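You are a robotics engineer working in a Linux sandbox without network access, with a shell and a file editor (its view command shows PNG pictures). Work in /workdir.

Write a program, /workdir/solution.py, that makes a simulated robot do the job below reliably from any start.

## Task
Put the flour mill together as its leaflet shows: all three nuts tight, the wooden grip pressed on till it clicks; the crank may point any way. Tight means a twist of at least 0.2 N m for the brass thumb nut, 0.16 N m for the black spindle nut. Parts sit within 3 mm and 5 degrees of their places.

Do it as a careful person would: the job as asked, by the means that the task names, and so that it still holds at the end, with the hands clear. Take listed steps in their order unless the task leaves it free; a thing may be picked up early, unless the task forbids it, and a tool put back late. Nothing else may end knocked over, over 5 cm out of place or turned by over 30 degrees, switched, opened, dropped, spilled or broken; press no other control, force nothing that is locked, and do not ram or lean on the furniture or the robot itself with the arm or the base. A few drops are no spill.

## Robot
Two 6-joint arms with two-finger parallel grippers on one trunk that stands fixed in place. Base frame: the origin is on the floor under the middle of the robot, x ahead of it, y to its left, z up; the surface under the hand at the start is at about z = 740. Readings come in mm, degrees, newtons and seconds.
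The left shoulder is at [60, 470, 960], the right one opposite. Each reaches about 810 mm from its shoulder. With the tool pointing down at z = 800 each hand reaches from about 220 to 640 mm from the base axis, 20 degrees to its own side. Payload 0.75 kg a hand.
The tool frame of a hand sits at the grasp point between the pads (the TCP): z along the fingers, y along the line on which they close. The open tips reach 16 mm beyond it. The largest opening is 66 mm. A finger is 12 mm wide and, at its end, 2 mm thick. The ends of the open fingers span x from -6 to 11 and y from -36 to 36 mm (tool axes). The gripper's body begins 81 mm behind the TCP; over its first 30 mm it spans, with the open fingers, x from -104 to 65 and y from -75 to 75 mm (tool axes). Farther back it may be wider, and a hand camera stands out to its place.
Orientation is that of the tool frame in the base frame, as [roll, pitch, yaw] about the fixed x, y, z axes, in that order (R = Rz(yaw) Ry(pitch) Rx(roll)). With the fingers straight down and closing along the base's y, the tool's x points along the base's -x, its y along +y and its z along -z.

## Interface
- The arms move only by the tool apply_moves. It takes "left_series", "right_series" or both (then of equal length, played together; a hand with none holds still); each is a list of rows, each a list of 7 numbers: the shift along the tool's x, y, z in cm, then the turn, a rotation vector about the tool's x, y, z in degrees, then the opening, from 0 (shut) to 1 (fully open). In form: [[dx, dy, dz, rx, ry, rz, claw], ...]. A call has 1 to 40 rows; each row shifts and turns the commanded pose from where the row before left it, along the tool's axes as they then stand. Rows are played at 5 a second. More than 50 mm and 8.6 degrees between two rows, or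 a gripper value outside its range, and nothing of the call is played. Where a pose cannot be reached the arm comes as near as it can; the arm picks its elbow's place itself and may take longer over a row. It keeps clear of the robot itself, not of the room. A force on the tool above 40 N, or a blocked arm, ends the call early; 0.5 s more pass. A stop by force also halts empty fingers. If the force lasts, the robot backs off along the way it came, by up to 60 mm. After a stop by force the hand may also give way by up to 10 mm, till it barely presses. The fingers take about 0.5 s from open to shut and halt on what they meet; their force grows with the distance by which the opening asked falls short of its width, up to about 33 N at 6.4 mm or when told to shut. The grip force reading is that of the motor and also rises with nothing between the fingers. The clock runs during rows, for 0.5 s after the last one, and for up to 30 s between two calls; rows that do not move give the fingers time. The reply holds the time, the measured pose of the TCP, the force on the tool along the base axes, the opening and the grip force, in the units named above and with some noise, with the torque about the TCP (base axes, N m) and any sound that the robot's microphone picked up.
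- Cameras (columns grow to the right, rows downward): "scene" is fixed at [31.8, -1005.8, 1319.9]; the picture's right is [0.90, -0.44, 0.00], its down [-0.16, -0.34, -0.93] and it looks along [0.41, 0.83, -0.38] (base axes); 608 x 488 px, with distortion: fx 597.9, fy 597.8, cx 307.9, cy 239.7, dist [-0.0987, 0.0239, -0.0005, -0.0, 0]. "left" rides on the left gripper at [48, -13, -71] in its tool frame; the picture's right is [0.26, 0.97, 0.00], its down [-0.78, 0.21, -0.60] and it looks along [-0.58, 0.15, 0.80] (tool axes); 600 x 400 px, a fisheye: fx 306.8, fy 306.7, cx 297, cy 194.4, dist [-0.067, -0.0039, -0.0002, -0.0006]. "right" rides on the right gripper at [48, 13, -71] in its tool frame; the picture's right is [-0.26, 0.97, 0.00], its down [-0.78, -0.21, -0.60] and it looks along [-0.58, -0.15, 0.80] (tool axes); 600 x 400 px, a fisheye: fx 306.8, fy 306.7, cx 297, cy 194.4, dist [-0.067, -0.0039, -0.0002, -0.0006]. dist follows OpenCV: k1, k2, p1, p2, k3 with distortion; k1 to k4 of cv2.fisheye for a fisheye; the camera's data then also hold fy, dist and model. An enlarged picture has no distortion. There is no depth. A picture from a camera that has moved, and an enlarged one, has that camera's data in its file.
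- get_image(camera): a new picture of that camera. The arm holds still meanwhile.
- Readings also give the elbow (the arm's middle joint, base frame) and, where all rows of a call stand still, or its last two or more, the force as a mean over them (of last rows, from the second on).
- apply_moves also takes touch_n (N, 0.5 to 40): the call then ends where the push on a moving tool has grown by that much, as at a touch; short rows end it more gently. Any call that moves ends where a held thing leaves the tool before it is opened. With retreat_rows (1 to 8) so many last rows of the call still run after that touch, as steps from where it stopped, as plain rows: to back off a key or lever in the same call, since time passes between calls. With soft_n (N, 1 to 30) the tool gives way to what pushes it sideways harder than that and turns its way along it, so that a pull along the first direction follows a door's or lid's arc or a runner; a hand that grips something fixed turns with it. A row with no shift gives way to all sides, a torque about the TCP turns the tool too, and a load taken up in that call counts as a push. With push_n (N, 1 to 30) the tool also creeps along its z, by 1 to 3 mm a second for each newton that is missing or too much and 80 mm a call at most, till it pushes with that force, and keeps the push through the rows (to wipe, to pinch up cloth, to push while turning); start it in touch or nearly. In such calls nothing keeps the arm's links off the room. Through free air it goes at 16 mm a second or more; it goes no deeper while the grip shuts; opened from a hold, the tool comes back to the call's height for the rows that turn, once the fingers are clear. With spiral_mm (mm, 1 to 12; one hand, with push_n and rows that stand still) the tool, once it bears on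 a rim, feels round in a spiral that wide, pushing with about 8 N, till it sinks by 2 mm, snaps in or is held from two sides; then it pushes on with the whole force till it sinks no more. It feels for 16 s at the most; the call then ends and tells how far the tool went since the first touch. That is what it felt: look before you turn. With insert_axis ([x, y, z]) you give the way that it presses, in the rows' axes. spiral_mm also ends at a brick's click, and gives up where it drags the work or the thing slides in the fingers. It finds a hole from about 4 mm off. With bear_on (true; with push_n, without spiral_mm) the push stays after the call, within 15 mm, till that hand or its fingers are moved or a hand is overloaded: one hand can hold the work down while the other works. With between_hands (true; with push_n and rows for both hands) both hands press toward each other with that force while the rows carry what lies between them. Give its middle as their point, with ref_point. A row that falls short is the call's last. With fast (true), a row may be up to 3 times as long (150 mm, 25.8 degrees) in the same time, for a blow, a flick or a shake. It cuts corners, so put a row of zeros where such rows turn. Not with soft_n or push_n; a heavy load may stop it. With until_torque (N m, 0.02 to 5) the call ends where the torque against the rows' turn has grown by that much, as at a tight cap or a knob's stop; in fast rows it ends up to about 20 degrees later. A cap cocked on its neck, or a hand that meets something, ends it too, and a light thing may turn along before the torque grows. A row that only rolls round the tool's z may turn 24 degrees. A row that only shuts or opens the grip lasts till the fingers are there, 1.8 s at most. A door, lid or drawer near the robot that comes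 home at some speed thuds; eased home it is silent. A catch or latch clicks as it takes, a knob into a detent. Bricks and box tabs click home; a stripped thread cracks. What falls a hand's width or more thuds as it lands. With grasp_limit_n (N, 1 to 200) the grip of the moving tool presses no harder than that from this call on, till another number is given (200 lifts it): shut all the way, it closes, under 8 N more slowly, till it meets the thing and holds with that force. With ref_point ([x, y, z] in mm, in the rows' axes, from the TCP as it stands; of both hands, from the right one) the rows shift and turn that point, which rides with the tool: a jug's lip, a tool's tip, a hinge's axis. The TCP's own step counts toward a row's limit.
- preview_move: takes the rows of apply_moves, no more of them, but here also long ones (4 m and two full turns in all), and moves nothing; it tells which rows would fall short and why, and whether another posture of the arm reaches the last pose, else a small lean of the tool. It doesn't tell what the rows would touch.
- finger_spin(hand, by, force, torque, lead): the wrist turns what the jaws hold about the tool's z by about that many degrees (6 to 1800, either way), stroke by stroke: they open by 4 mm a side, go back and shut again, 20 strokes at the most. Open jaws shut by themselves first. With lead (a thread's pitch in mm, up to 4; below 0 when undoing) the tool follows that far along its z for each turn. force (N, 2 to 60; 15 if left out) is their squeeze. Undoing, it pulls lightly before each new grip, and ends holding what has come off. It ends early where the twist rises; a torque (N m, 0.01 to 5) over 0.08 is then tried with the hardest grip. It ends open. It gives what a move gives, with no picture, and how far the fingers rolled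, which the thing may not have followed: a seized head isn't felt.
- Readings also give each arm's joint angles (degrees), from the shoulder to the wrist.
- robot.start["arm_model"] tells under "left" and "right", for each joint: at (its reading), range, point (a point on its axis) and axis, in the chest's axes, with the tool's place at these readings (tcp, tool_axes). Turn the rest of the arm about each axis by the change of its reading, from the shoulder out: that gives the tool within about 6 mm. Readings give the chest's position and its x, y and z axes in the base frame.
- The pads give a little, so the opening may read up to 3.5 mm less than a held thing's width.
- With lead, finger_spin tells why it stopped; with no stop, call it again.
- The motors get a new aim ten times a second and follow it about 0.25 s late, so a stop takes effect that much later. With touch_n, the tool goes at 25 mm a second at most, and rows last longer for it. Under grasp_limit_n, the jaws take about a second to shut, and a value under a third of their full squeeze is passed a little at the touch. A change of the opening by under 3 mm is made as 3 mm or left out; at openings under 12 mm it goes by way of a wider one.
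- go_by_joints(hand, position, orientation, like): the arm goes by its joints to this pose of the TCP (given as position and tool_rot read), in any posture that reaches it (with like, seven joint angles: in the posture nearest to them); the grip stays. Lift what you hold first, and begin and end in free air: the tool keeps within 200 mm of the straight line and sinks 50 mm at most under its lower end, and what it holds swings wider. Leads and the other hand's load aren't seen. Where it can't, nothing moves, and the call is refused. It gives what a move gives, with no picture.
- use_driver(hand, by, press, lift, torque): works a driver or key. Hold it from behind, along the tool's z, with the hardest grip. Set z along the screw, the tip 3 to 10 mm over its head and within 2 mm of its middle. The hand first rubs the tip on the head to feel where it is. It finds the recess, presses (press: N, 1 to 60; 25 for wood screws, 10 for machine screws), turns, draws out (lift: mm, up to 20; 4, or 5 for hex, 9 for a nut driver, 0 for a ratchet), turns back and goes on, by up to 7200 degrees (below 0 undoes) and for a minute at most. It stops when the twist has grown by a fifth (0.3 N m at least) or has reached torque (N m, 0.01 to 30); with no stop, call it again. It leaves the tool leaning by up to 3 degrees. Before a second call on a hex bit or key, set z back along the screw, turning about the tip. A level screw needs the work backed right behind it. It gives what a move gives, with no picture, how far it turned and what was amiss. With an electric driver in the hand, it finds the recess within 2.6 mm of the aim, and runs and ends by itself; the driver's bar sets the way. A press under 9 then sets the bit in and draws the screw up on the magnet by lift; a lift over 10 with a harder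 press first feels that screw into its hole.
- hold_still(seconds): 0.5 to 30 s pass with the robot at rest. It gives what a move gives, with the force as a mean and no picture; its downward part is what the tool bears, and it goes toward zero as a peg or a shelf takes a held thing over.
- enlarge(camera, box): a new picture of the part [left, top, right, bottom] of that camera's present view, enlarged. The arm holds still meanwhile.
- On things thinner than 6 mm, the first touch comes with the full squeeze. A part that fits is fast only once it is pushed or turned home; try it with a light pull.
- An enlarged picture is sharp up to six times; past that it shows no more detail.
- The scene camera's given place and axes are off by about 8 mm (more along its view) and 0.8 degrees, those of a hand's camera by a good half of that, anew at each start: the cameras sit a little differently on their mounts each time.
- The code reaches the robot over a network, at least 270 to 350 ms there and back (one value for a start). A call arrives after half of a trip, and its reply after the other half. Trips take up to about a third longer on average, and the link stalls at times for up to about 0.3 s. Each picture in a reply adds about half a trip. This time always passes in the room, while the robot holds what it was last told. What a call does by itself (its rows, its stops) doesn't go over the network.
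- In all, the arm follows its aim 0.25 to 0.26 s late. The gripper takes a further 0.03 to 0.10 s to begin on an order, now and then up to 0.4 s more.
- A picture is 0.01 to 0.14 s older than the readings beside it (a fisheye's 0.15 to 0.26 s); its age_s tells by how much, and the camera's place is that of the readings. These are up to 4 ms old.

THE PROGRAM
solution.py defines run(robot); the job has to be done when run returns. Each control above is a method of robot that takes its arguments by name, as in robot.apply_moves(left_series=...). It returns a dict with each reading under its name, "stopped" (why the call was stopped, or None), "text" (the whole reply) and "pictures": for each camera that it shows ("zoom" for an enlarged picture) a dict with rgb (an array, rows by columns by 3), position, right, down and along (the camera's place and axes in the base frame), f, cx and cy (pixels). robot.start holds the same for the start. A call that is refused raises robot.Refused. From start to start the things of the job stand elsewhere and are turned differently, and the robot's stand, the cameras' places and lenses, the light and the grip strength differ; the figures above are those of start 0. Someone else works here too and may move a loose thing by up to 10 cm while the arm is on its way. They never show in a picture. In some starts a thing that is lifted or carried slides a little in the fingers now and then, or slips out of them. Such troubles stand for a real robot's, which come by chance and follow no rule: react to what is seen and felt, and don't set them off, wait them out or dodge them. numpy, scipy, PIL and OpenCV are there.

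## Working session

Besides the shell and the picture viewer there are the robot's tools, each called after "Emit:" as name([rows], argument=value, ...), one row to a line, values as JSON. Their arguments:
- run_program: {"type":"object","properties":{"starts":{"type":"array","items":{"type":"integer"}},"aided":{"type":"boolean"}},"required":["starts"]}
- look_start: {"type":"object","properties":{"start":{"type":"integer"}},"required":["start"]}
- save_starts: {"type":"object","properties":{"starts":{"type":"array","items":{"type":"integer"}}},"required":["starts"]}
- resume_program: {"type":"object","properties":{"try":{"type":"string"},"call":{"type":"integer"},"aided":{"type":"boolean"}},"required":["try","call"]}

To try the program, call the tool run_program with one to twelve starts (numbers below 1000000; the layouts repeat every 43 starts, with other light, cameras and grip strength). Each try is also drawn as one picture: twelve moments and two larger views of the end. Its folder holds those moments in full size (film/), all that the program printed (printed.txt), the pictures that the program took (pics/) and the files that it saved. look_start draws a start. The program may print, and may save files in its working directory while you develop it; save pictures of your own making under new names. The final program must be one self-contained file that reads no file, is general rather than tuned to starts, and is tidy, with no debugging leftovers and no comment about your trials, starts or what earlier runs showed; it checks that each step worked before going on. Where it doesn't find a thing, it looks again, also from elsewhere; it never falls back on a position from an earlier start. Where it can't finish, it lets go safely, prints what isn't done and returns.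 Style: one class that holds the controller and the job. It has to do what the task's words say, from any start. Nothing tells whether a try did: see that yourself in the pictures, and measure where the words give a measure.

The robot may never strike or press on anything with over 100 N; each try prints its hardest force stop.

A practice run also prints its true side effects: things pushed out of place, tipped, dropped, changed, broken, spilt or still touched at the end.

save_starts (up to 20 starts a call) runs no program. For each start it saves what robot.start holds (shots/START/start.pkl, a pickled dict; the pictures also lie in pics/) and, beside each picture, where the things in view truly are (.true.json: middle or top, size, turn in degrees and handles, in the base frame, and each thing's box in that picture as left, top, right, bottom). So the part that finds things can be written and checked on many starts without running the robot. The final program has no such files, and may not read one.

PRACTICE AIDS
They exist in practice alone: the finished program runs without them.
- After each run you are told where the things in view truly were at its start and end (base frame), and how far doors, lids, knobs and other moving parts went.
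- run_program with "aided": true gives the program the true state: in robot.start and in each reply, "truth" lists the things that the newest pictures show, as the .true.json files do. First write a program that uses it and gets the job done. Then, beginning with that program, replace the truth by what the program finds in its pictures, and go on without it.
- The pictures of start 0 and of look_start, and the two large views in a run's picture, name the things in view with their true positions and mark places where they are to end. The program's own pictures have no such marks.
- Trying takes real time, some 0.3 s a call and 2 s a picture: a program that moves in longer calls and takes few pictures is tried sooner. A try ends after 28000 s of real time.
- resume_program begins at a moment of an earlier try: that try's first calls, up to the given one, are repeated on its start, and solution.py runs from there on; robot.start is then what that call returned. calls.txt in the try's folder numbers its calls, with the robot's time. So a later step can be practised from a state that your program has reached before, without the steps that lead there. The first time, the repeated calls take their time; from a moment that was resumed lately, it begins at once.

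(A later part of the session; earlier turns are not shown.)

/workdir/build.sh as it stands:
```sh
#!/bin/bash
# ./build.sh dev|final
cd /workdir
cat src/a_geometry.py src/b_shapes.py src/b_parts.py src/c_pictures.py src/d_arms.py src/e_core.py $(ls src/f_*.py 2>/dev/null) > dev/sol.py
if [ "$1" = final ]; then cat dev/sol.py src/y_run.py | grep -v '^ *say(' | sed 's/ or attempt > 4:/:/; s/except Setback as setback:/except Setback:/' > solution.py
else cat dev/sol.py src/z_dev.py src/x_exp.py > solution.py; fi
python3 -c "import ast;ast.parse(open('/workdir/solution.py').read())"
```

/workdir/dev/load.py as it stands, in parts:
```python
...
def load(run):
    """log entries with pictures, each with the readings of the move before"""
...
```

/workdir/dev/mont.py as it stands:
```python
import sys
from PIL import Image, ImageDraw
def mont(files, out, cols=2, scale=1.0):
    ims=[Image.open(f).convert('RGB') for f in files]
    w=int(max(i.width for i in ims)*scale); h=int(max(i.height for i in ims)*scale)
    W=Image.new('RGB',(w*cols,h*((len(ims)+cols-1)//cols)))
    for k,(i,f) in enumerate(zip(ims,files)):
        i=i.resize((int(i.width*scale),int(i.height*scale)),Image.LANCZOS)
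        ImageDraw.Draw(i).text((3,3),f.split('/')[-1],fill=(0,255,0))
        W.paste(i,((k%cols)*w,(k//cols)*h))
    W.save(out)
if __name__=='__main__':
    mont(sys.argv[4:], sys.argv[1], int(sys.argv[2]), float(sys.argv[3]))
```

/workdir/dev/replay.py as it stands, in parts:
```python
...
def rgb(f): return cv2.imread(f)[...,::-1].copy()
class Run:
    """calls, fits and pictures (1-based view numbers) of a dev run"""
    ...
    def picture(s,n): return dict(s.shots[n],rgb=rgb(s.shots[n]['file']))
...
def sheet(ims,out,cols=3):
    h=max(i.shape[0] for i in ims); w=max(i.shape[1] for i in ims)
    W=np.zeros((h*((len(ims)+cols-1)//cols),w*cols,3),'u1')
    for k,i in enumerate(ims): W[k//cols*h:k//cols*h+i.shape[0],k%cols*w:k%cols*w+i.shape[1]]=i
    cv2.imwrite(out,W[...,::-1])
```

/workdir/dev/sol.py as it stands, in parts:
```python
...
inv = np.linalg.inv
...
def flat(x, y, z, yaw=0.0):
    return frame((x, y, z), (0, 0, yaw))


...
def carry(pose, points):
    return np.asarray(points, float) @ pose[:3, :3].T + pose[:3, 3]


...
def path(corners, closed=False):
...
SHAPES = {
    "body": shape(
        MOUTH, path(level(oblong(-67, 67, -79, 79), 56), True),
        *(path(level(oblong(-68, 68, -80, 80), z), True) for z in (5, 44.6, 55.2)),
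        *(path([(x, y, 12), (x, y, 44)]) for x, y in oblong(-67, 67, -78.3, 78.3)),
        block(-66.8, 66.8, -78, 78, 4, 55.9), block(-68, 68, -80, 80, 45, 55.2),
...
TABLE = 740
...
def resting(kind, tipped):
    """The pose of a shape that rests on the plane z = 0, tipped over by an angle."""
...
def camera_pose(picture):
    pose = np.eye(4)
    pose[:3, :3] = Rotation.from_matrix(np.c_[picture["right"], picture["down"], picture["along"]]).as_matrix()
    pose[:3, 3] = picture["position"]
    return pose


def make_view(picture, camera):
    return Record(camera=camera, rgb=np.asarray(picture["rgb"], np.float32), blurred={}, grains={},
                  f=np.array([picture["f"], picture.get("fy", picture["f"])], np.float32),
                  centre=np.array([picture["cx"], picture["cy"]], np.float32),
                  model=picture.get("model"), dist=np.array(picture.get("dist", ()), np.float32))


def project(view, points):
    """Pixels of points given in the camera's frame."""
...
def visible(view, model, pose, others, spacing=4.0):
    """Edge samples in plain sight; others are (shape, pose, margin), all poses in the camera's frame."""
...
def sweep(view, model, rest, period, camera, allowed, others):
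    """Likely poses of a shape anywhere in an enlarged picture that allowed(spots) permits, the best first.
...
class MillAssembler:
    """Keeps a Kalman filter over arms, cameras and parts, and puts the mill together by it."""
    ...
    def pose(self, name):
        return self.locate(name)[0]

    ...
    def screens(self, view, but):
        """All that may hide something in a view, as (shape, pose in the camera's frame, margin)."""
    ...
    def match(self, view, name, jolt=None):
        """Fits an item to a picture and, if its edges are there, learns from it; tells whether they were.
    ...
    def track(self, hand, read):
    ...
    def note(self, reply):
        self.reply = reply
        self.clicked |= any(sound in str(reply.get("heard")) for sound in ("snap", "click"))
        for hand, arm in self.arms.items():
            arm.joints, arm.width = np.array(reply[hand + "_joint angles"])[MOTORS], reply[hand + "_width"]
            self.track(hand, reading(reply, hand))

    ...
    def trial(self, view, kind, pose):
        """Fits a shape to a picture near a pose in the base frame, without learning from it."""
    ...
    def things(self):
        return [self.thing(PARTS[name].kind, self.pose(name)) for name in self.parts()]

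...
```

Emit:
resume_program(try="048_start24", call=265, aided=true)

```text
start 24: the program ran to its end; ended at 1241 s after 197 calls; force stops 5, the hardest at 40 N; side effects: none; picture: runs/050_start24/film.png
truly, at the start (base frame, mm): red mill body middle [538.0, 16.0, 835.0], turned -119.0 degrees; flour drawer middle [500.0, -155.0, 767.0], turned -90.0 degrees; grey millstone middle [432.0, 199.0, 759.0], turned -90.0 degrees; brass bush middle [512.0, 329.0, 754.0], turned -90.0 degrees; drive shaft middle [646.0, 183.0, 798.0], turned -90.0 degrees; beige millstone middle [432.0, 309.0, 760.0], turned -90.0 degrees; wooden stone casing middle [542.0, 197.0, 771.0], turned -90.0 degrees; copper hopper middle [619.0, 310.0, 770.0], turned -90.0 degrees; black pillar middle [677.0, -180.0, 791.0], turned -90.0 degrees; black pillar middle [677.0, -280.0, 791.0], turned -90.0 degrees; red bridge bar middle [620.0, -230.0, 762.0], turned -90.0 degrees; mill crank middle [558.0, -278.0, 765.0], turned -90.0 degrees; brass thumb nut middle [500.0, -235.0, 757.0], turned -90.0 degrees; brass thumb nut middle [500.0, -305.0, 757.0], turned -90.0 degrees; black spindle nut middle [440.0, -235.0, 758.0], turned -90.0 degrees; wooden crank grip middle [440.0, -305.0, 770.0], turned -90.0 degrees
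truly, at the end (base frame, mm): red mill body middle [292.0, -4.0, 835.0], turned -26.0 degrees; flour drawer middle [278.0, -30.0, 768.0], turned -26.0 degrees; grey millstone middle [291.0, -4.0, 804.0], turned -118.0 degrees; brass bush middle [292.0, -4.0, 817.0], turned -141.0 degrees; drive shaft middle [222.0, 234.0, 749.0], turned 129.0 degrees; beige millstone middle [432.0, 309.0, 760.0], turned -90.0 degrees; wooden stone casing middle [542.0, 197.0, 771.0], turned -90.0 degrees; copper hopper middle [619.0, 310.0, 770.0], turned -90.0 degrees; black pillar middle [677.0, -180.0, 791.0], turned -90.0 degrees; black pillar middle [677.0, -280.0, 791.0], turned -90.0 degrees; red bridge bar middle [620.0, -230.0, 762.0], turned -90.0 degrees; mill crank middle [558.0, -278.0, 765.0], turned -90.0 degrees; brass thumb nut middle [500.0, -235.0, 757.0], turned -90.0 degrees; brass thumb nut middle [500.0, -305.0, 757.0], turned -90.0 degrees; black spindle nut middle [440.0, -235.0, 758.0], turned -90.0 degrees; wooden crank grip middle [440.0, -305.0, 770.0], turned -90.0 degrees
{'t': 643.0, 'stopped': 'stopped in row 24 (left hand): the held thing left the tool; the commanded pose is now the measured one', 'left_position': [296.8, -0.4, 1032.0], 'left_tool_rot': [176.6, 20.0, 112.6], 'left_width': 0.0, 'left_wrist_force': [0.8, -1.0, 2.1]} thud
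<run_path>.Setback: the way was blocked
```

```bash
cd /workdir; grep -v "^   v[0-9]* .* body" runs/050_start24/log.txt | cut -c1-250 | head -120
```

```text
   #1 left  to [ 294.   -3. 1035.] err [ 0.2 -0.4 -0.1 -0.1 -0.   0. ] F [ 1. -4.  2.] w 0.0
   #2 squeeze {'left': 7.0} [(5.9, 0.0)]
   #3 left  to [ 293.   -2. 1075.] err [ 1.3  0.  -4.6 -0.  -0.3  0.4] F [-4.  9. -4.] w 5.9
   #4 squeeze {'left': 66} [(66.1, 0.1)]
checkpoint lost call 269
> recover #4 t650 shaft
> inspect #4 t650 shaft 111
   #5 left  to [174. 164. 980.] err [ 1.5 -0.5  7.7 -0.7 -0.2 -0. ] F [ 2. -6.  2.] w 66.1
   inspect shaft [-0.15 -0.18 -0.2  -0.22 -0.19 -0.15 -0.11 -0.12 -0.14 -0.16 -0.17 -0.1  -0.09 -0.12 -0.09 -0.1  -0.17 -0.15 -0.11 -0.1  -0.12 -0.19 -0.16 -0.17 -0.17 -0.15 -0.16 -0.16 -0.15 -0.16 -0.16 -0.13 -0.13 -0.12 -0.13 -0.14
 -0.13 -0.09 -0.09 -0.11 -0.08 -0.09 -0.09 -0.08 -0.09 -0.05  0.08  0.02  0.    0.01 -0.04 -0.02 -0.01 -0.11 -0.09 -0.15 -0.15 -0.14 -0.14 -0.12 -0.1  -0.08 -0.03]
> find #7 t653 shaft
> search #7 t653
   #8 right to [ 213.  -59. 1038.] err [-0.9  0.2 -7.4 -0.5  0.2  0.1] F [ -4. -13.  -4.] w 65.8
   #8 left  to [173. 162. 980.] err [-1.5  0.3 -4.7  0.6  0.1 -0.1] F [-0. -0.  3.] w 66.1
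   guesses [('shaft', np.float64(0.38), 5, 169.0, 31.0, 737.0), ('shaft', np.float64(0.37), 3, 169.0, 47.0, 747.0)]
   guesses [('shaft', np.float64(0.38), 5, 169.0, 31.0, 737.0), ('shaft', np.float64(0.37), 3, 169.0, 47.0, 747.0)]
> search #11 t672 340
   #12 left  to [205. 142. 965.] err [ 0.3  1.2 -6.6  0.6  0.  -0.4] F [-4.  5. -2.] w 66.1
   #12 right to [ 173. -169.  980.] err [ 0.5 -1.2  5.4  0.7 -0.3 -0.2] F [2. 6. 1.] w 65.8
   guesses [('shaft', np.float64(0.46), 95, 198.0, 15.0, 808.0)]
   #16 right to [ 205. -149.  965.] err [-0.8  1.8 -4.3 -0.5  0.2  0.3] F [-3. -7. -2.] w 65.8
   #16 left  to [173. 162. 979.] err [-0.5 -1.3  4.1 -0.5 -0.   0.2] F [ 2. -6.  1.] w 66.1
   guesses [('shaft', np.float64(0.46), 95, 198.0, 15.0, 808.0), ('shaft', np.float64(0.45), 89, 224.0, -66.0, 800.0), ('shaft', np.float64(0.4), 3, 411.0, -126.0, 749.0), ('shaft', np.float64(0.28), 86, 409.0, -128.0, 750.0)]
   #21 apply_moves None right hand out of reach, approached as far as the arm can: row 6 (row 6: joint 5 at its end (1 is at the shoulder); short by 6.0 mm and 1.0 degrees)
   #21 right to [174. -44. 990.] err [21.3  8.1 -9.5  9.  -3.6 -3.6] F [ -4. -13.  -3.] w 65.8
   #21 left  to [173. 162. 979.] err [-0.6 -1.1 -2.6  0.7 -0.1 -0.4] F [ 0. -0.  2.] w 66.1
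   guesses [('shaft', np.float64(0.46), 95, 198.0, 15.0, 808.0), ('shaft', np.float64(0.45), 89, 224.0, -66.0, 800.0), ('shaft', np.float64(0.41), 88, 185.0, -26.0, 796.0), ('shaft', np.float64(0.4), 3, 411.0, -126.0, 749.0), ('shaft', np.float64(0.3
   guesses [('shaft', np.float64(0.46), 95, 198.0, 15.0, 808.0), ('shaft', np.float64(0.45), 89, 224.0, -66.0, 800.0), ('shaft', np.float64(0.41), 88, 185.0, -26.0, 796.0), ('shaft', np.float64(0.4), 3, 411.0, -126.0, 749.0), ('shaft', np.float64(0.3
> survey #25 t712
> search #25 t712 400
   #26 left  to [378. 222. 991.] err [-1.4  4.  -6.8  1.   0.2  0.3] F [-6.  5. -2.] w 66.1
   #26 right to [ 173. -169.  980.] err [-1.3  0.5  1.7  0.2 -0.1 -0.1] F [2. 6. 1.] w 65.8
   guesses [('casing', np.float64(0.91), 1, 547.0, 195.0, 750.0), ('beige stone', np.float64(0.77), 0, 437.0, 309.0, 751.0), ('bridge', np.float64(0.52), 1, 727.0, 153.0, 754.0), ('bridge', np.float64(0.52), 0, 720.0, 161.0, 761.0), ('beige stone', n
   guesses [('casing', np.float64(0.91), 1, 547.0, 195.0, 750.0), ('beige stone', np.float64(0.77), 0, 437.0, 309.0, 751.0), ('beige stone', np.float64(0.77), 0, 437.0, 309.0, 751.0), ('bridge', np.float64(0.52), 1, 727.0, 153.0, 754.0), ('bridge', n
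   #37 left  to [371. 319. 991.] err [ 1.1 -3.6  0.5  0.2 -0.1  0.1] F [ 6. -4.  1.] w 66.1
   #37 right to [ 173. -169.  979.] err [-1.8  0.1 -4.5 -0.4  0.4  0.3] F [-0. -2.  0.] w 65.8
   guesses [('casing', np.float64(0.91), 1, 547.0, 195.0, 750.0), ('hopper', np.float64(0.89), 0, 624.0, 309.0, 752.0), ('beige stone', np.float64(0.77), 0, 437.0, 309.0, 751.0), ('beige stone', np.float64(0.77), 0, 437.0, 309.0, 751.0), ('beige ston
   guesses [('casing', np.float64(0.91), 1, 547.0, 195.0, 750.0), ('hopper', np.float64(0.89), 0, 624.0, 309.0, 752.0), ('beige stone', np.float64(0.77), 0, 437.0, 309.0, 751.0), ('beige stone', np.float64(0.77), 0, 437.0, 309.0, 751.0), ('beige ston
   #46 right to [ 379. -223.  990.] err [ 0.8  0.8 -5.1 -0.5  0.1 -0.2] F [-5. -4. -2.] w 65.8
   #46 left  to [173. 162. 979.] err [ 1.4  2.7  1.5 -0.6  0.3  0.4] F [ 0. -3.  2.] w 66.1
   guesses [('casing', np.float64(0.91), 1, 547.0, 195.0, 750.0), ('thumb nut', np.float64(0.9), 1, 505.0, -236.0, 746.0), ('hopper', np.float64(0.89), 0, 624.0, 309.0, 752.0), ('pillar', np.float64(0.88), 2, 683.0, -182.0, 749.0), ('bridge', np.floa
   guesses [('casing', np.float64(0.91), 1, 547.0, 195.0, 750.0), ('thumb nut', np.float64(0.9), 1, 505.0, -236.0, 746.0), ('hopper', np.float64(0.89), 0, 624.0, 309.0, 752.0), ('pillar', np.float64(0.88), 2, 683.0, -182.0, 749.0), ('bridge', np.floa
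   #57 right to [ 372. -320.  990.] err [-0.5 -0.2  2.5  0.3 -0.4  0.2] F [6. 4. 0.] w 65.8
   #57 left  to [173. 162. 979.] err [ 0.2  0.7  0.3  0.1  0.  -0.1] F [-1.  5. -2.] w 66.1
   guesses [('casing', np.float64(0.91), 1, 547.0, 195.0, 750.0), ('thumb nut', np.float64(0.9), 1, 505.0, -236.0, 746.0), ('crank', np.float64(0.89), 1, 562.0, -244.0, 750.0), ('hopper', np.float64(0.89), 0, 624.0, 309.0, 752.0), ('pillar', np.float
   guesses [('casing', np.float64(0.91), 1, 547.0, 195.0, 750.0), ('thumb nut', np.float64(0.9), 1, 505.0, -236.0, 746.0), ('crank', np.float64(0.89), 1, 562.0, -244.0, 750.0), ('hopper', np.float64(0.89), 0, 624.0, 309.0, 752.0), ('pillar', np.float
   guesses [('casing', np.float64(0.91), 1, 547.0, 195.0, 750.0), ('thumb nut', np.float64(0.9), 1, 505.0, -236.0, 746.0), ('crank', np.float64(0.89), 1, 562.0, -244.0, 750.0), ('hopper', np.float64(0.89), 0, 624.0, 309.0, 752.0), ('pillar', np.float
> search #65 t852 330
   #66 left  to [498. 161. 934.] err [-0.1 -2.4  0.6  0.2  0.  -0.4] F [-11.   8.  -2.] w 66.1
   #66 right to [ 173. -169.  979.] err [ 0.4 -0.7  1.1  0.4  0.1 -0.5] F [2. 4. 1.] w 65.8
   guesses [('shaft', np.float64(0.44), 95, 679.0, 231.0, 770.0)]
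   #70 left  to [493. 273. 934.] err [-0.  -1.2 -1.6  0.2 -0.2 -0.5] F [11. -5. -0.] w 66.1
   #70 right to [ 173. -169.  979.] err [-0.1 -1.6 -2.3 -0.3  0.1 -0. ] F [-1. -4. -3.] w 65.8
   guesses [('shaft', np.float64(0.44), 95, 679.0, 231.0, 770.0), ('shaft', np.float64(0.36), 88, 693.0, 252.0, 754.0)]
   #74 left  to [353. 385. 934.] err [ 2.3 -0.4  5.8 -0.3 -0.7  0.1] F [ 7. -2.  0.] w 66.1
   #74 right to [ 173. -169.  979.] err [-0.1  0.7 -0.6 -0.4  0.2  0. ] F [-1. -4. -4.] w 65.8
   guesses [('shaft', np.float64(0.44), 95, 679.0, 231.0, 770.0), ('shaft', np.float64(0.36), 88, 693.0, 252.0, 754.0), ('shaft', np.float64(0.31), 91, 390.0, 364.0, 764.0)]
   #78 left  to [327. 277. 934.] err [-0.7  1.2 -4.9  0.5  0.9 -0.2] F [-5.  4.  0.] w 66.1
   #78 right to [ 173. -169.  979.] err [ 0.   1.7  6.5  0.8 -0.3 -0.1] F [1. 6. 1.] w 65.8
   guesses [('shaft', np.float64(0.44), 95, 679.0, 231.0, 770.0), ('shaft', np.float64(0.36), 88, 693.0, 252.0, 754.0), ('shaft', np.float64(0.31), 91, 390.0, 364.0, 764.0)]
   #81 left  to [340. 151. 934.] err [-0.1 -0.4  1.5 -0.   0.   0.1] F [-6.  6. -2.] w 66.1
   #81 right to [ 173. -169.  979.] err [-0.3 -0.  -1.2  0.1 -0.   0.4] F [-0.  0.  2.] w 65.8
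   guesses [('shaft', np.float64(0.44), 95, 679.0, 231.0, 770.0), ('shaft', np.float64(0.36), 88, 693.0, 252.0, 754.0), ('shaft', np.float64(0.31), 91, 390.0, 364.0, 764.0), ('shaft', np.float64(0.21), 93, 392.0, 144.0, 736.0)]
   #85 right to [ 499. -162.  934.] err [-0.9  0.9 -5.1 -0.6  0.3 -0.1] F [-10.  -8.  -2.] w 65.8
   #85 left  to [173. 162. 979.] err [-0.4 -1.2  3.6 -0.8 -0.3  0.1] F [ 3. -5. -0.] w 66.1
   guesses [('shaft', np.float64(0.49), 92, 611.0, -157.0, 753.0), ('shaft', np.float64(0.44), 95, 679.0, 231.0, 770.0), ('shaft', np.float64(0.39), 87, 623.0, -199.0, 735.0), ('shaft', np.float64(0.36), 88, 693.0, 252.0, 754.0), ('shaft', np.float64
   #90 right to [ 494. -274.  934.] err [ 1.3 -3.  -1.5  0.1  0.   0.2] F [10.  5.  1.] w 65.8
   #90 left  to [173. 162. 979.] err [-1.1 -0.1 -0.8 -0.  -0.1 -0.1] F [ 0. -1.  3.] w 66.1
   guesses [('shaft', np.float64(0.49), 92, 611.0, -157.0, 753.0), ('shaft', np.float64(0.44), 95, 679.0, 231.0, 770.0), ('shaft', np.float64(0.43), 90, 620.0, -268.0, 739.0), ('shaft', np.float64(0.39), 87, 623.0, -199.0, 735.0), ('shaft', np.float6
   #95 right to [ 354. -386.  934.] err [ 1.   1.6  3.8  0.3 -1.  -0.1] F [ 6.  2. -2.] w 65.8
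   #95 left  to [173. 162. 979.] err [ 1.3  0.3 -2.   0.5  0.  -0.1] F [-1.  5. -1.] w 66.1
   guesses [('shaft', np.float64(0.49), 92, 611.0, -157.0, 753.0), ('shaft', np.float64(0.44), 95, 679.0, 231.0, 770.0), ('shaft', np.float64(0.43), 90, 620.0, -268.0, 739.0), ('shaft', np.float64(0.39), 87, 623.0, -199.0, 735.0), ('shaft', np.float6
   #99 right to [ 328. -277.  934.] err [ 0.9 -1.4 -2.8 -0.5  0.6 -0.2] F [-5. -3. -1.] w 65.8
   #99 left  to [173. 162. 979.] err [ 2.1 -0.6  2.1 -0.4  0.   0.5] F [ 2. -6.  1.] w 66.1
   guesses [('shaft', np.float64(0.49), 92, 611.0, -157.0, 753.0), ('shaft', np.float64(0.44), 95, 679.0, 231.0, 770.0), ('shaft', np.float64(0.43), 90, 620.0, -268.0, 739.0), ('shaft', np.float64(0.43), 94, 613.0, -310.0, 751.0), ('shaft', np.float6
   #104 right to [ 341. -151.  934.] err [-2.8  0.9 -1.8 -0.2  0.2 -0. ] F [-4. -6. -1.] w 65.8
   #104 left  to [173. 162. 979.] err [-0.6  0.4  0.  -0.1 -0.2 -0.4] F [ 0. -2.  2.] w 66.1
   guesses [('shaft', np.float64(0.49), 92, 611.0, -157.0, 753.0), ('shaft', np.float64(0.44), 95, 679.0, 231.0, 770.0), ('shaft', np.float64(0.43), 90, 620.0, -268.0, 739.0), ('shaft', np.float64(0.43), 94, 613.0, -310.0, 751.0), ('shaft', np.float6
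   guesses [('shaft', np.float64(0.49), 92, 611.0, -157.0, 753.0), ('shaft', np.float64(0.44), 95, 679.0, 231.0, 770.0), ('shaft', np.float64(0.43), 90, 620.0, -268.0, 739.0), ('shaft', np.float64(0.43), 94, 613.0, -310.0, 751.0), ('shaft', np.float6
> search #108 t976 380
   #109 left  to [ 199.  121. 1001.] err [-1.6  1.1 -3.7  0.6  0.2 -0.5] F [-3.  7. -3.] w 66.1
   #109 right to [ 173. -169.  979.] err [-0.6 -0.4  4.8  0.8 -0.2 -0.1] F [2. 5. 1.] w 65.8
   guesses [('shaft', np.float64(0.39), 4, 174.0, 5.0, 752.0), ('shaft', np.float64(0.37), 91, 198.0, 15.0, 809.0), ('shaft', np.float64(0.35), 3, 174.0, -17.0, 747.0), ('shaft', np.float64(0.34), 4, 311.0, -2.0, 816.0), ('shaft', np.float64(0.33), 3
   #115 left  to [ 214.  205. 1019.] err [-0.9 -2.1  2.8 -0.6 -0.3  0.2] F [ 4. -7.  0.] w 66.1
   #115 right to [ 173. -169.  979.] err [-0.7 -0.3 -4.3 -0.6 -0.   0.3] F [-2.  0.  1.] w 65.8
   guesses [('shaft', np.float64(0.41), 88, 185.0, 207.0, 746.0), ('shaft', np.float64(0.41), 90, 185.0, 207.0, 751.0), ('shaft', np.float64(0.39), 4, 174.0, 5.0, 752.0), ('shaft', np.float64(0.37), 91, 198.0, 15.0, 809.0), ('shaft', np.float64(0.36)
   #121 left  to [ 207.  324. 1019.] err [ 1.7 -0.4  1.3  0.  -0.3 -0.1] F [ 3. -4.  0.] w 66.1
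   #121 right to [ 173. -169.  979.] err [-0.6 -1.2 -1.1 -0.2  0.3 -0.2] F [-0.  1. -4.] w 65.8
   guesses [('shaft', np.float64(0.41), 88, 185.0, 207.0, 746.0), ('shaft', np.float64(0.41), 90, 185.0, 207.0, 751.0), ('shaft', np.float64(0.39), 4, 174.0, 5.0, 752.0), ('shaft', np.float64(0.37), 91, 198.0, 15.0, 809.0), ('shaft', np.float64(0.36)
   #126 right to [ 200. -121. 1000.] err [-0.6 -0.2 -6.  -0.6  0.1  0.1] F [-3. -8. -1.] w 65.8
   #126 left  to [173. 162. 979.] err [ 1.9 -2.  -2.9  0.4  0.6  0.2] F [0. 0. 4.] w 66.1
   guesses [('shaft', np.float64(0.41), 88, 185.0, 207.0, 746.0), ('shaft', np.float64(0.41), 90, 185.0, 207.0, 751.0), ('shaft', np.float64(0.39), 4, 174.0, 5.0, 752.0), ('shaft', np.float64(0.37), 5, 173.0, -21.0, 748.0), ('shaft', np.float64(0.37)
   #130 right to [ 215. -205. 1019.] err [ 0.6  2.7 -0.6  0.8 -0.4 -0.2] F [3. 7. 0.] w 65.8
   #130 left  to [173. 162. 979.] err [ 1.1  0.3  4.3 -0.7 -0.1  0.5] F [ 3. -6.  1.] w 66.1
   guesses [('shaft', np.float64(0.41), 88, 185.0, 207.0, 746.0), ('shaft', np.float64(0.41), 90, 185.0, 207.0, 751.0), ('shaft', np.float64(0.39), 4, 174.0, 5.0, 752.0), ('shaft', np.float64(0.37), 5, 173.0, -21.0, 748.0), ('shaft', np.float64(0.37)
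   #133 right to [ 208. -325. 1019.] err [-0.2 -1.8  4.8  0.4 -0.5  0.3] F [5. 6. 2.] w 65.8
   #133 left  to [173. 162. 979.] err [-0.   0.3 -1.3  0.1 -0.  -0.3] F [-1.  2.  2.] w 66.1
   guesses [('shaft', np.float64(0.41), 88, 185.0, 207.0, 746.0), ('shaft', np.float64(0.41), 90, 185.0, 207.0, 751.0), ('shaft', np.float64(0.39), 4, 174.0, 5.0, 752.0), ('shaft', np.float64(0.37), 5, 173.0, -21.0, 748.0), ('shaft', np.float64(0.37)
   guesses [('shaft', np.float64(0.41), 88, 185.0, 207.0, 746.0), ('shaft', np.float64(0.41), 90, 185.0, 207.0, 751.0), ('shaft', np.float64(0.39), 4, 174.0, 5.0, 752.0), ('shaft', np.float64(0.37), 5, 173.0, -21.0, 748.0), ('shaft', np.float64(0.37)
> search #138 t1050 400
   #139 left  to [ 210.  459. 1019.] err [-1.1 -1.1 -1.   0.3 -0.2 -0.4] F [-2.  0. -3.] w 66.1
   #139 right to [ 173. -169.  979.] err [ 2.2  0.8 -4.2 -0.5  0.6 -0.3] F [0. 1. 4.] w 65.8
   guesses []
   #141 left  to [386. 466. 991.] err [-0.8  2.  -1.2 -0.1  0.6  0.2] F [-6. -0. -1.] w 66.1
   #141 right to [ 173. -169.  979.] err [-0.6 -0.9 -1.6 -0.2  0.2 -0.2] F [ 3.  5. -0.] w 65.8
   guesses []
   #143 right to [ 210. -460. 1018.] err [-2.9 -2.1 -1.9 -1.2  0.2  0.3] F [-4.  0. -4.] w 65.8
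   #143 left  to [173. 162. 979.] err [ 2.8  2.4 -1.7  0.2 -0.2  0.2] F [-1.  5. -2.] w 66.1
   guesses []
   #146 right to [ 386. -467.  990.] err [-0.1  0.1 -0.3 -0.2  0.4  0.1] F [-6.  0. -2.] w 65.8
   #146 left  to [173. 162. 979.] err [-1.  -1.1  0.4 -0.2 -0.1 -0.2] F [-0.  2. -2.] w 66.1
   guesses []
   guesses []
   guesses [('shaft', np.float64(0.46), 95, 198.0, 15.0, 808.0), ('shaft', np.float64(0.45), 89, 224.0, -66.0, 800.0), ('shaft', np.float64(0.41), 88, 185.0, -26.0, 796.0), ('shaft', np.float64(0.4), 3, 411.0, -126.0, 749.0), ('shaft', np.float64(0.3
> stand_up #147 t1092 shaft
   plan_turn shaft left cost 45.6 lean 95 -> 0 tool tilt 37 -> 60 [318. 281. 740.] 1.1s
> grasp #147 t1092 shaft 45.60029546359203 left
   #148 left  to [234.  81. 891.] err [-1.6 -2.4  1.2  0.  -0.2 -0.7] F [-0. -0.  3.] w 66.1
   #148 right to [ 173. -169.  979.] err [ 0.5  0.5  1.8  0.1 -0.2 -0.1] F [-1. -5. -2.] w 65.8
   v115 left  shaft         ok  0.42 n 364 u1.0 [ 3.  -2.1 -2.   0.8  0.2  2.5] 0.7s
```

```bash
cd /workdir; grep -v "^   v[0-9]* .* body" runs/050_start24/log.txt | grep -v guesses | cut -c1-200 | sed -n '/stand_up #147/,$p' | head -60; cd runs/050_start24; grep -n "#115 left" -A4 log.txt | cut -c1-100; grep -n "#121 left" -A4 log.txt | cut -c1-100
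```

```text
> stand_up #147 t1092 shaft
   plan_turn shaft left cost 45.6 lean 95 -> 0 tool tilt 37 -> 60 [318. 281. 740.] 1.1s
> grasp #147 t1092 shaft 45.60029546359203 left
   #148 left  to [234.  81. 891.] err [-1.6 -2.4  1.2  0.  -0.2 -0.7] F [-0. -0.  3.] w 66.1
   #148 right to [ 173. -169.  979.] err [ 0.5  0.5  1.8  0.1 -0.2 -0.1] F [-1. -5. -2.] w 65.8
   v115 left  shaft         ok  0.42 n 364 u1.0 [ 3.  -2.1 -2.   0.8  0.2  2.5] 0.7s
   #150 left  to [234.  80. 840.] err [ 1.3 -2.7 -0.1  0.1 -0.1  0.2] F [ 0. -1.  2.] w 66.1
   v116 left  shaft         REJ 0.18 n 573 u1.1 [-1.1 -0.1 -0.4  0.   0.  -0.4] 0.7s
! Setback in grasp the shaft is not where it was
! Setback in stand_up the shaft is not where it was
note the shaft is not where it was
> recover #151 t1105 shaft
> find #151 t1105 shaft
> search #151 t1105
   #152 apply_moves None left hand out of reach, approached as far as the arm can: row 20 (row 20: joint 5 at its end (1 is at the shoulder); short by 18.0 mm and 5.0 degrees)
   #152 left  to [ 142.   60. 1050.] err [ 36.2 -53.5 -53.9 -17.5  -5.9 -12.6] F [-4. 15. -4.] w 66.1
   #152 right to [ 173. -169.  979.] err [ 0.4  1.8  1.3  0.4 -0.2  0. ] F [0. 2. 2.] w 65.8
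> search #154 t1112 340
   #155 apply_moves None left hand out of reach, approached as far as the arm can: row 3 (row 3: joint 5 at its end (1 is at the shoulder); short by 4.0 mm and 3.0 degrees)
   #155 left  to [169.  54. 990.] err [  3.2 -34.6 -12.2 -12.4  -4.9 -11.2] F [  4. -14.   2.] w 66.1
   #155 right to [ 173. -169.  979.] err [-0.  -0.3 -1.  -0.1 -0.   0.1] F [-0.  3.  1.] w 65.8
   #160 apply_moves stopped in row 11 (left hand): the force on the tool passed its limit at 40 N (the readings are from after the stop) (hand on the other arm); the commanded pose is now the measured
   #160 right to [166. -42. 990.] err [ 16.  -41.9  -3.5  24.2 -10.2  -5.2] F [3. 8. 2.] w 65.8
   #160 left  to [173. 162. 979.] err [  8.3 -34.5 -53.   26.   11.4  -1.3] F [-1.  4. -2.] w 66.1
! Setback in search the way was blocked
! Setback in find the way was blocked
! Setback in recover the way was blocked
note the way was blocked
> recover #160 t1134 shaft
> find #160 t1134 shaft
> search #160 t1134
   #161 apply_moves None left hand out of reach, approached as far as the arm can: row 5 (row 5: the arm would meet the other arm; short by 14.0 mm and 3.0 degrees)
   #161 left  to [ 142.   60. 1050.] err [ 32.8   2.7 -71.6 -21.9  -8.4   4.6] F [-3.  9. -2.] w 66.1
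   #161 right to [ 173. -169.  979.] err [  6.   38.8   7.4 -18.9   9.    0.7] F [1. 7. 1.] w 65.8
> search #164 t1136 340
   #165 apply_moves None left hand out of reach, approached as far as the arm can: row 5 (row 5: joint 5 at its end (1 is at the shoulder); short by 4.0 mm and 4.0 degrees)
   #165 left  to [169.  54. 990.] err [ -0.2   3.3 -10.3  -6.   -2.1   0.4] F [-3. 13. -3.] w 66.1
   #165 right to [ 173. -169.  979.] err [-0.5  3.5  6.8 -1.3  1.1 -0.2] F [1. 6. 1.] w 65.8
   #169 apply_moves stopped in row 12 (left hand): the force on the tool passed its limit at 40 N (the readings are from after the stop) (hand on the other arm); the commanded pose is now the measured
   #169 right to [166. -42. 990.] err [  4.4 -30.8   3.5  22.6  -7.9  -2.1] F [ 2. 10.  1.] w 65.8
   #169 left  to [173. 162. 979.] err [  3.2 -17.2 -51.5  23.9  11.2   1.3] F [-2.  4. -2.] w 66.1
! Setback in search the way was blocked
! Setback in find the way was blocked
! Setback in recover the way was blocked
note the way was blocked
> recover #169 t1161 shaft
> find #169 t1161 shaft
> search #169 t1161
   #170 apply_moves None left hand out of reach, approached as far as the arm can: row 5 (row 5: the arm would meet the other arm; short by 14.0 mm and 3.0 degrees)
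   #170 left  to [ 142.   60. 1050.] err [ 30.   12.3 -73.4 -22.8  -8.8   5.9] F [-2.  8. -2.] w 66.1
   #170 right to [ 173. -169.  979.] err [ -3.3  47.   15.3 -20.4   9.6   2.9] F [2. 7. 1.] w 65.8
> search #173 t1163 340
   #174 apply_moves None left hand out of reach, approached as far as the arm can: row 5 (row 5: joint 5 at its end (1 is at the shoulder); short by 5.0 mm and 4.0 degrees)
   #174 left  to [169.  54. 990.] err [-0.5  4.7 -8.2 -5.7 -2.3  0.7] F [-4. 12. -3.] w 66.1
   #174 right to [ 173. -169.  979.] err [ 2.8  2.2  4.4 -1.2  0.8  0.4] F [1. 5. 0.] w 65.8
   #178 apply_moves stopped in row 12 (left hand): the force on the tool passed its limit at 40 N (the readings are from after the stop) (hand on the other arm); the commanded pose is now the measured
   #178 right to [166. -42. 990.] err [  8.7 -29.3   2.3  21.5  -7.5  -2.7] F [ 2. 11.  2.] w 65.8
   #178 left  to [173. 162. 979.] err [  2.  -14.3 -54.   22.9  11.    2.5] F [-2.  5. -2.] w 66.1
! Setback in search the way was blocked
! Setback in find the way was blocked
104:   #115 left  to [ 214.  205. 1019.] err [-0.9 -2.1  2.8 -0.6 -0.3  0.2] F [ 4. -7.  0.] w 66.1
105-   #115 right to [ 173. -169.  979.] err [-0.7 -0.3 -4.3 -0.6 -0.   0.3] F [-2.  0.  1.] w 65.8
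106-   v091 left  body          ok  0.77 n 729 u1.0 [ 0.1 -0.7  0.1 -0.1  0.  -0. ] 0.3s
107-   guesses [('shaft', np.float64(0.41), 88, 185.0, 207.0, 746.0), ('shaft', np.float64(0.41), 90
108-   #121 left  to [ 207.  324. 1019.] err [ 1.7 -0.4  1.3  0.  -0.3 -0.1] F [ 3. -4.  0.] w 66.1
108:   #121 left  to [ 207.  324. 1019.] err [ 1.7 -0.4  1.3  0.  -0.3 -0.1] F [ 3. -4.  0.] w 66.1
109-   #121 right to [ 173. -169.  979.] err [-0.6 -1.2 -1.1 -0.2  0.3 -0.2] F [-0.  1. -4.] w 65.8
110-   v096 left  body          hidden
111-   guesses [('shaft', np.float64(0.41), 88, 185.0, 207.0, 746.0), ('shaft', np.float64(0.41), 90
112-   #126 right to [ 200. -121. 1000.] err [-0.6 -0.2 -6.  -0.6  0.1  0.1] F [-3. -8. -1.] w 65.8
```

```bash
cd /workdir; cd runs/050_start24; python3 /workdir/dev/mont.py /tmp/m.png 4 0.5 v092.jpg v093.jpg v094.jpg v095.jpg v097.jpg v098.jpg v099.jpg v115.jpg
```

```text
(no output)
```

View /tmp/m.png

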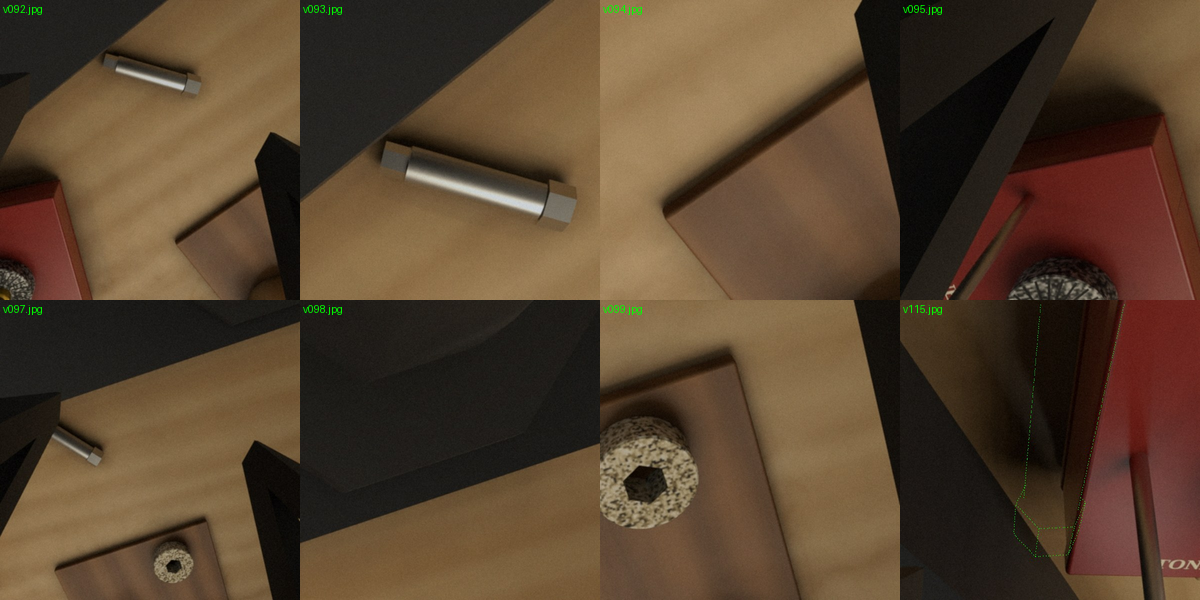

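```bash
cd /workdir; cat dev/replay.py; cat src/b_shapes.py | sed -n 1,73p; ls runs/050_start24/pics | grep png | sort -n | sed -n 88,98p
```

```text
import sys,pickle,os,glob,json,numpy as np,cv2
sys.path.insert(0,'/workdir/dev')
np.set_printoptions(precision=2, suppress=True, linewidth=220)
NAMES={'red mill body':'body','flour drawer':'drawer','grey millstone':'grey stone','brass bush':'bush','drive shaft':'shaft','beige millstone':'beige stone','wooden stone casing':'casing','copper hopper':'hopper','black pillar':'pillar','red bridge bar':'bridge','mill crank':'crank','brass thumb nut':'thumb nut','black spindle nut':'spindle nut','wooden crank grip':'grip'}
def rgb(f): return cv2.imread(f)[...,::-1].copy()
class Run:
    """calls, fits and pictures (1-based view numbers) of a dev run"""
    class Refused(Exception): pass
    def __init__(s,run):
        s.dir=d=f'/workdir/runs/{run}'; s.calls,s.fits=pickle.load(open(d+'/tap.pkl','rb'))
        files=sorted(glob.glob(d+'/pics/*.png'),key=lambda f:int(os.path.basename(f).split('_')[0]))
        s.start=s.calls[0][2]; s.shots=[None]; files=[f for f in files if not os.path.basename(f).startswith('000_')]
        for c,p in s.start['pictures'].items(): p['rgb']=rgb(f'{d}/pics/000_{c}.png') if os.path.exists(f'{d}/pics/000_{c}.png') else None
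        files=files[len(files)-sum(len(r['pictures']) for _,_,r in s.calls[1:]):]
        for k,(name,kw,r) in enumerate(s.calls[1:],1):
            for c,p in r['pictures'].items(): p['file']=files[len(s.shots)-1]; p['camera']=kw['camera']; p['call']=k; s.shots.append(p)
        s.k=0
    def picture(s,n): return dict(s.shots[n],rgb=rgb(s.shots[n]['file']))
    def __getattr__(s,name):
        def call(**kw):
            s.k+=1; n,_,r=s.calls[s.k]; assert n==name,(s.k,n,name)
            return dict(r,pictures={c:dict(p,rgb=rgb(p['file'])) for c,p in r['pictures'].items()})
        return call
def truth(start):
    import sol
    out=[]
    for t in json.load(open(f'/workdir/shots/{start%43}/pics/000_scene.true.json'))['things']:
        if t['name'] in NAMES:
            n=NAMES[t['name']]; T=sol.flat(*t['centre'][:2],t['foot_top_z'][0],t['yaw']+90)
            out.append((n,T@sol.flat(2,38,0) if n=='crank' else T))
    return out
def sheet(ims,out,cols=3):
    h=max(i.shape[0] for i in ims); w=max(i.shape[1] for i in ims)
    W=np.zeros((h*((len(ims)+cols-1)//cols),w*cols,3),'u1')
    for k,i in enumerate(ims): W[k//cols*h:k//cols*h+i.shape[0],k%cols*w:k%cols*w+i.shape[1]]=i
    cv2.imwrite(out,W[...,::-1])
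@lru_cache(None)
def fingers(width):
    """Both fingers in the tool's frame."""
    pieces = []
    for side in (-1, 1):
        def spots(*points):
            return [(x + 2.8, side * (width / 2 + y), z) for x, y, z in points]
        pieces += [path(spots((5, -0.1, 16), (-5, -0.1, 16), (-23.7, 5.1, -34))),
                   path(spots((5, 1.1, 16), (13.2, 22.5, -29))),
                   hull(spots((5, 0.4, 16), (-5, 0.4, 16), (5, 1, 16), (-5, 1, 16), (-36, 9, -68), (-36, 36, -68),
                              (19, 36, -60), (20, 7, -50), (20, 7, -68))),
                   hull(spots((19, 7, -48), (19, 40, -48), (30, 7, -53), (30, 40, -53), (33, 7, -68), (33, 40, -68),
                              (19, 7, -68), (19, 40, -68)))]
    return shape(*pieces)


@lru_cache(None)
def gripper(width):
    """The room that a hand takes up: fingers, rail, camera, motor, housing and wrist."""
    sections = ((-4, 8, 0, 2, 16), (-27, 17, 4, 24, -35), (-33, 27, 6, 28, -50), (-25, 19, 7, 28, -75))
    return shape(*(hull([(x, side * (width / 2 + y), z) for x0, x1, y0, y1, z in sections for x, y in oblong(x0, x1, y0, y1)])
                   for side in (-1, 1)),
                 block(-29, 18, -76, 76, -100, -76), block(-37, 29, -76, 76, -100, -96), block(18, 65, -28, 28, -94, -71),
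                 block(-104, 15, -30, 30, -150, -100), block(-40, 40, -40, 40, -230, -130))


def rod(radius, y, top):
    return turned([(radius, 56), (radius, top - 2), (0.65 * radius, top)], rings=[(0.65 * radius, top), (radius, 56)], at=(0, y))


def nut(radius, collar, shoulder, height, bore):
    return turned([(collar, 0), (collar, shoulder - 0.01), (radius, shoulder), (radius, height - 1), (radius - 0.7, height)],
                  [(bore, 0), (bore, height)], [(radius, shoulder), (radius - 0.4, height - 0.2), (bore, height), (collar, 0), (bore, 0)])


def plate(corners, low, high):
    return shape(path(level(corners, low), True), path(level(corners, high), True),
                 hull(level(corners[::3], low) + level(corners[::3], high)))


MOUTH = path([(-67, -30, 12.3), (-67, -30, 43.2), (-67, 30, 43.2), (-67, 30, 12.3)], True)
SHAPES = {
    "body": shape(
        MOUTH, path(level(oblong(-67, 67, -79, 79), 56), True),
        *(path(level(oblong(-68, 68, -80, 80), z), True) for z in (5, 44.6, 55.2)),
        *(path([(x, y, 12), (x, y, 44)]) for x, y in oblong(-67, 67, -78.3, 78.3)),
        block(-66.8, 66.8, -78, 78, 4, 55.9), block(-68, 68, -80, 80, 45, 55.2),
        rod(4, 0, 191.8), rod(3, 64, 158.6), rod(3, -64, 158.6)),
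    "drawer": shape(
        prism(oblong(-45.3, -38, -34, 34), 0.3, 34.8), block(-68, -45, -7.5, 7.5, 11, 26),
        path(level(oblong(-38, 68, -27.8, 27.8), 28.1)), path(level(oblong(-38, 64.4, -24.2, 24.2), 28.1)),
        path(level(oblong(-38, 68, -27.8, 27.8), 0.3)), *(path([(68, y, 0), (68, y, 28)]) for y in (-27.8, 27.8)),
        block(-38, 68, -27.8, -24.2, 0, 28), block(-38, 68, 24.2, 27.8, 0, 28), block(64.4, 68, -27.8, 27.8, 0, 28),
        block(-38, 68, -27.8, 27.8, 0, 3)),
    "grey stone": turned([(28, 0), (28, 18)], [(4.5, 0), (4.5, 18)], [(28, 0.9), (28, 17.5), (4.5, 16.8)]),
    "bush": turned([(9, 0), (9, 8.3), (8.3, 9)], [(4.5, 0), (4.5, 9)], [(9, 0.7), (9, 8.3), (8.3, 9), (5.5, 9), (4.5, 8)]),
    "shaft": shape(prism(hexagon(20.2), 0, 14), prism(hexagon(13.3), 84, 96),
                   turned([(9, 14), (9, 83.2), (8.2, 84)], rings=[(9, 83.2), (4.4, 96), (4.4, 0)])),
    "beige stone": shape(turned([(28, 0), (28, 20)], [(11, 0), (11, 20)], [(28, 0.6), (28, 19)]),
                         path(level(hexagon(21.2), 20), True)),
    "casing": turned([(40, 0), (40, 42)], [(29.2, 0), (29.2, 40), (31.4, 42)], [(40, 0.2), (40, 42), (31.4, 42), (29.2, 40)]),
    "hopper": turned([(32, 0), (32, 5), (51, 28), (51, 41)], [(13.4, 0), (13.4, 5), (49.3, 29), (49.3, 41)],
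                     [(51, 41), (49.3, 41), (51, 28), (49.3, 29), (13.4, 5)]),
    "pillar": turned([(9, 0), (9, 81.5), (8.5, 82)], [(3.5, 0), (3.5, 82)], [(9, 0.5), (9, 81.5), (3.5, 81), (3.5, 1)]),
    "bridge": shape(prism(oblong(-15, 15, -78, 78), 0, 8), circle(9.6, 8), circle(3.6, 8, (0, 64)), circle(3.6, 8, (0, -64))),
    "crank": shape(plate(rounded([(-11.1, -87), (11.1, -87), (14.1, 14), (-14.1, 14)], [10.7, 10.7, 6.7, 6.7]), 0.2, 12),
                   path(level(hexagon(14.2), 12), True), turned([(4, 12), (4, 29), (3, 30)], rings=[(3, 30)], at=(0, -76))),
    "thumb nut": nut(13, 7, 4.5, 14, 3.6),
    "spindle nut": nut(16.7, 9, 4.8, 17, 4.5),
    "grip": turned([(10, 0), (10, 20), (13, 23), (13, 35.5), (9, 38), (3, 40)], rings=[(10, 0.2), (13, 23), (13, 35.5)]),
}


425_zoom.png
426_zoom.png
427_zoom.png
429_zoom.png
430_zoom.png
431_zoom.png
432_zoom.png
433_zoom.png
435_zoom.png
436_zoom.png
437_zoom.png
```

```bash
cd /workdir; ./build.sh dev; cat > /tmp/t12.py <<'EOF'
import sys,pickle,time; sys.path.insert(0,'/workdir/dev')
from replay import *
from sol import *
import sol
sol.say=lambda *a:None
np.set_printoptions(precision=2,suppress=True,linewidth=200)
R=Run('050_start24')
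st=pickle.load(open('/workdir/runs/050_start24/state_lost.pkl','rb')); st.pop('start')
j=MillAssembler.__new__(MillAssembler); j.__dict__.update(st)
j.fallen.add('shaft')
j.note(R.calls[115][2])
def view(n):
    p=R.picture(n); j.track('left',camera_pose(p)@inv(j.arms['left'].mount)); return make_view(p,'left camera')
v=view(91); j.match(v,'body')
wide,close=view(92),view(93)
cam=j.pose('left camera'); known=j.things()
rest=flat(0,0,TABLE+10)@resting('shaft',90)@flat(0,0,0,30)
poses=sweep(wide,SHAPES['shaft'],rest,360,cam,lambda s:np.ones(len(s),bool),j.screens(wide,None))
for p in poses[:8]:
    g=j.trial(wide,'shaft',p); c=j.trial(close,'shaft',g.pose)
    print(p[:3,3],carry(p,96*Z),'wide %.2f'%g.score,g.pose[:3,3],'close %.2f'%c.score,c.pose[:3,3],carry(c.pose,96*Z))
ims=[]
for roll in (0,15,30,45):
    T=flat(222,234,TABLE,-129)@resting('shaft',90)@flat(0,0,0,roll)
    g=j.trial(wide,'shaft',T); c=j.trial(close,'shaft',g.pose)
    print('true roll',roll,'wide %.2f'%g.score,g.pose[:3,3],'close %.2f'%c.score,c.pose[:3,3],carry(c.pose,96*Z))
    im=close.rgb.astype('u1').copy(); P,_=visible(close,SHAPES['shaft'],inv(cam)@c.pose,[],5)
    for u,w in project(close,carry(inv(cam)@c.pose,P)).round().astype(int): im[w:w+2,u:u+2]=(0,255,0)
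    ims.append(im[200:520])
sheet(ims,'/tmp/m.png',2)
EOF
timeout 300 python3 /tmp/t12.py
```

```text
[381.12 258.64 761.1 ] [384.04 162.69 759.78] wide 0.28 [384.49 258.42 755.57] close 0.00 [384.49 258.42 755.57] [386.59 162.57 750.56]
[174.19 200.47 758.54] [248.53 261.22 758.57] wide 0.41 [174.9  200.09 752.57] close 0.41 [185.42 206.35 752.94] [261.97 264.22 750.27]
[265.86 261.53 761.82] [185.29 209.35 760.95] wide 0.58 [264.88 263.28 750.3 ] close 0.63 [265.14 262.88 750.  ] [188.84 204.62 749.42]
[380.06 146.7  760.51] [386.13 242.45 757.12] wide 0.35 [385.79 146.39 749.34] close 0.00 [385.79 146.39 749.34] [393.73 241.7  741.02]
[254.98  84.27 763.23] [342.61  45.12 765.61] wide 0.41 [250.33  86.22 754.52] close 0.00 [250.33  86.22 754.52] [336.16  43.27 756.39]
[378.85 163.72 764.3 ] [380.64 259.7  765.38] wide 0.24 [387.82 162.62 748.32] close 0.00 [387.82 162.62 748.32] [392.22 258.39 743.26]
[379.17 149.77 762.88] [382.88 245.69 761.88] wide 0.35 [387.59 146.24 746.35] close 0.00 [387.59 146.24 746.35] [393.93 241.86 740.7 ]
[382.03 245.96 759.88] [383.67 149.99 758.05] wide 0.24 [381.81 244.7  760.05] close 0.00 [381.81 244.7  760.05] [381.99 148.73 757.82]
true roll 0 wide 0.46 [261.95 267.1  747.24] close 0.58 [263.14 265.45 747.13] [187.06 206.91 747.63]
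true roll 15 wide 0.42 [254.7  274.99 746.74] close 0.45 [263.32 265.24 747.08] [186.95 207.07 747.59]
true roll 30 wide 0.43 [256.82 272.95 750.95] close 0.52 [265.14 262.9  750.04] [188.87 204.61 749.25]
true roll 45 wide 0.42 [258.13 271.68 748.32] close 0.49 [263.3  265.29 748.64] [186.88 207.18 748.64]
```

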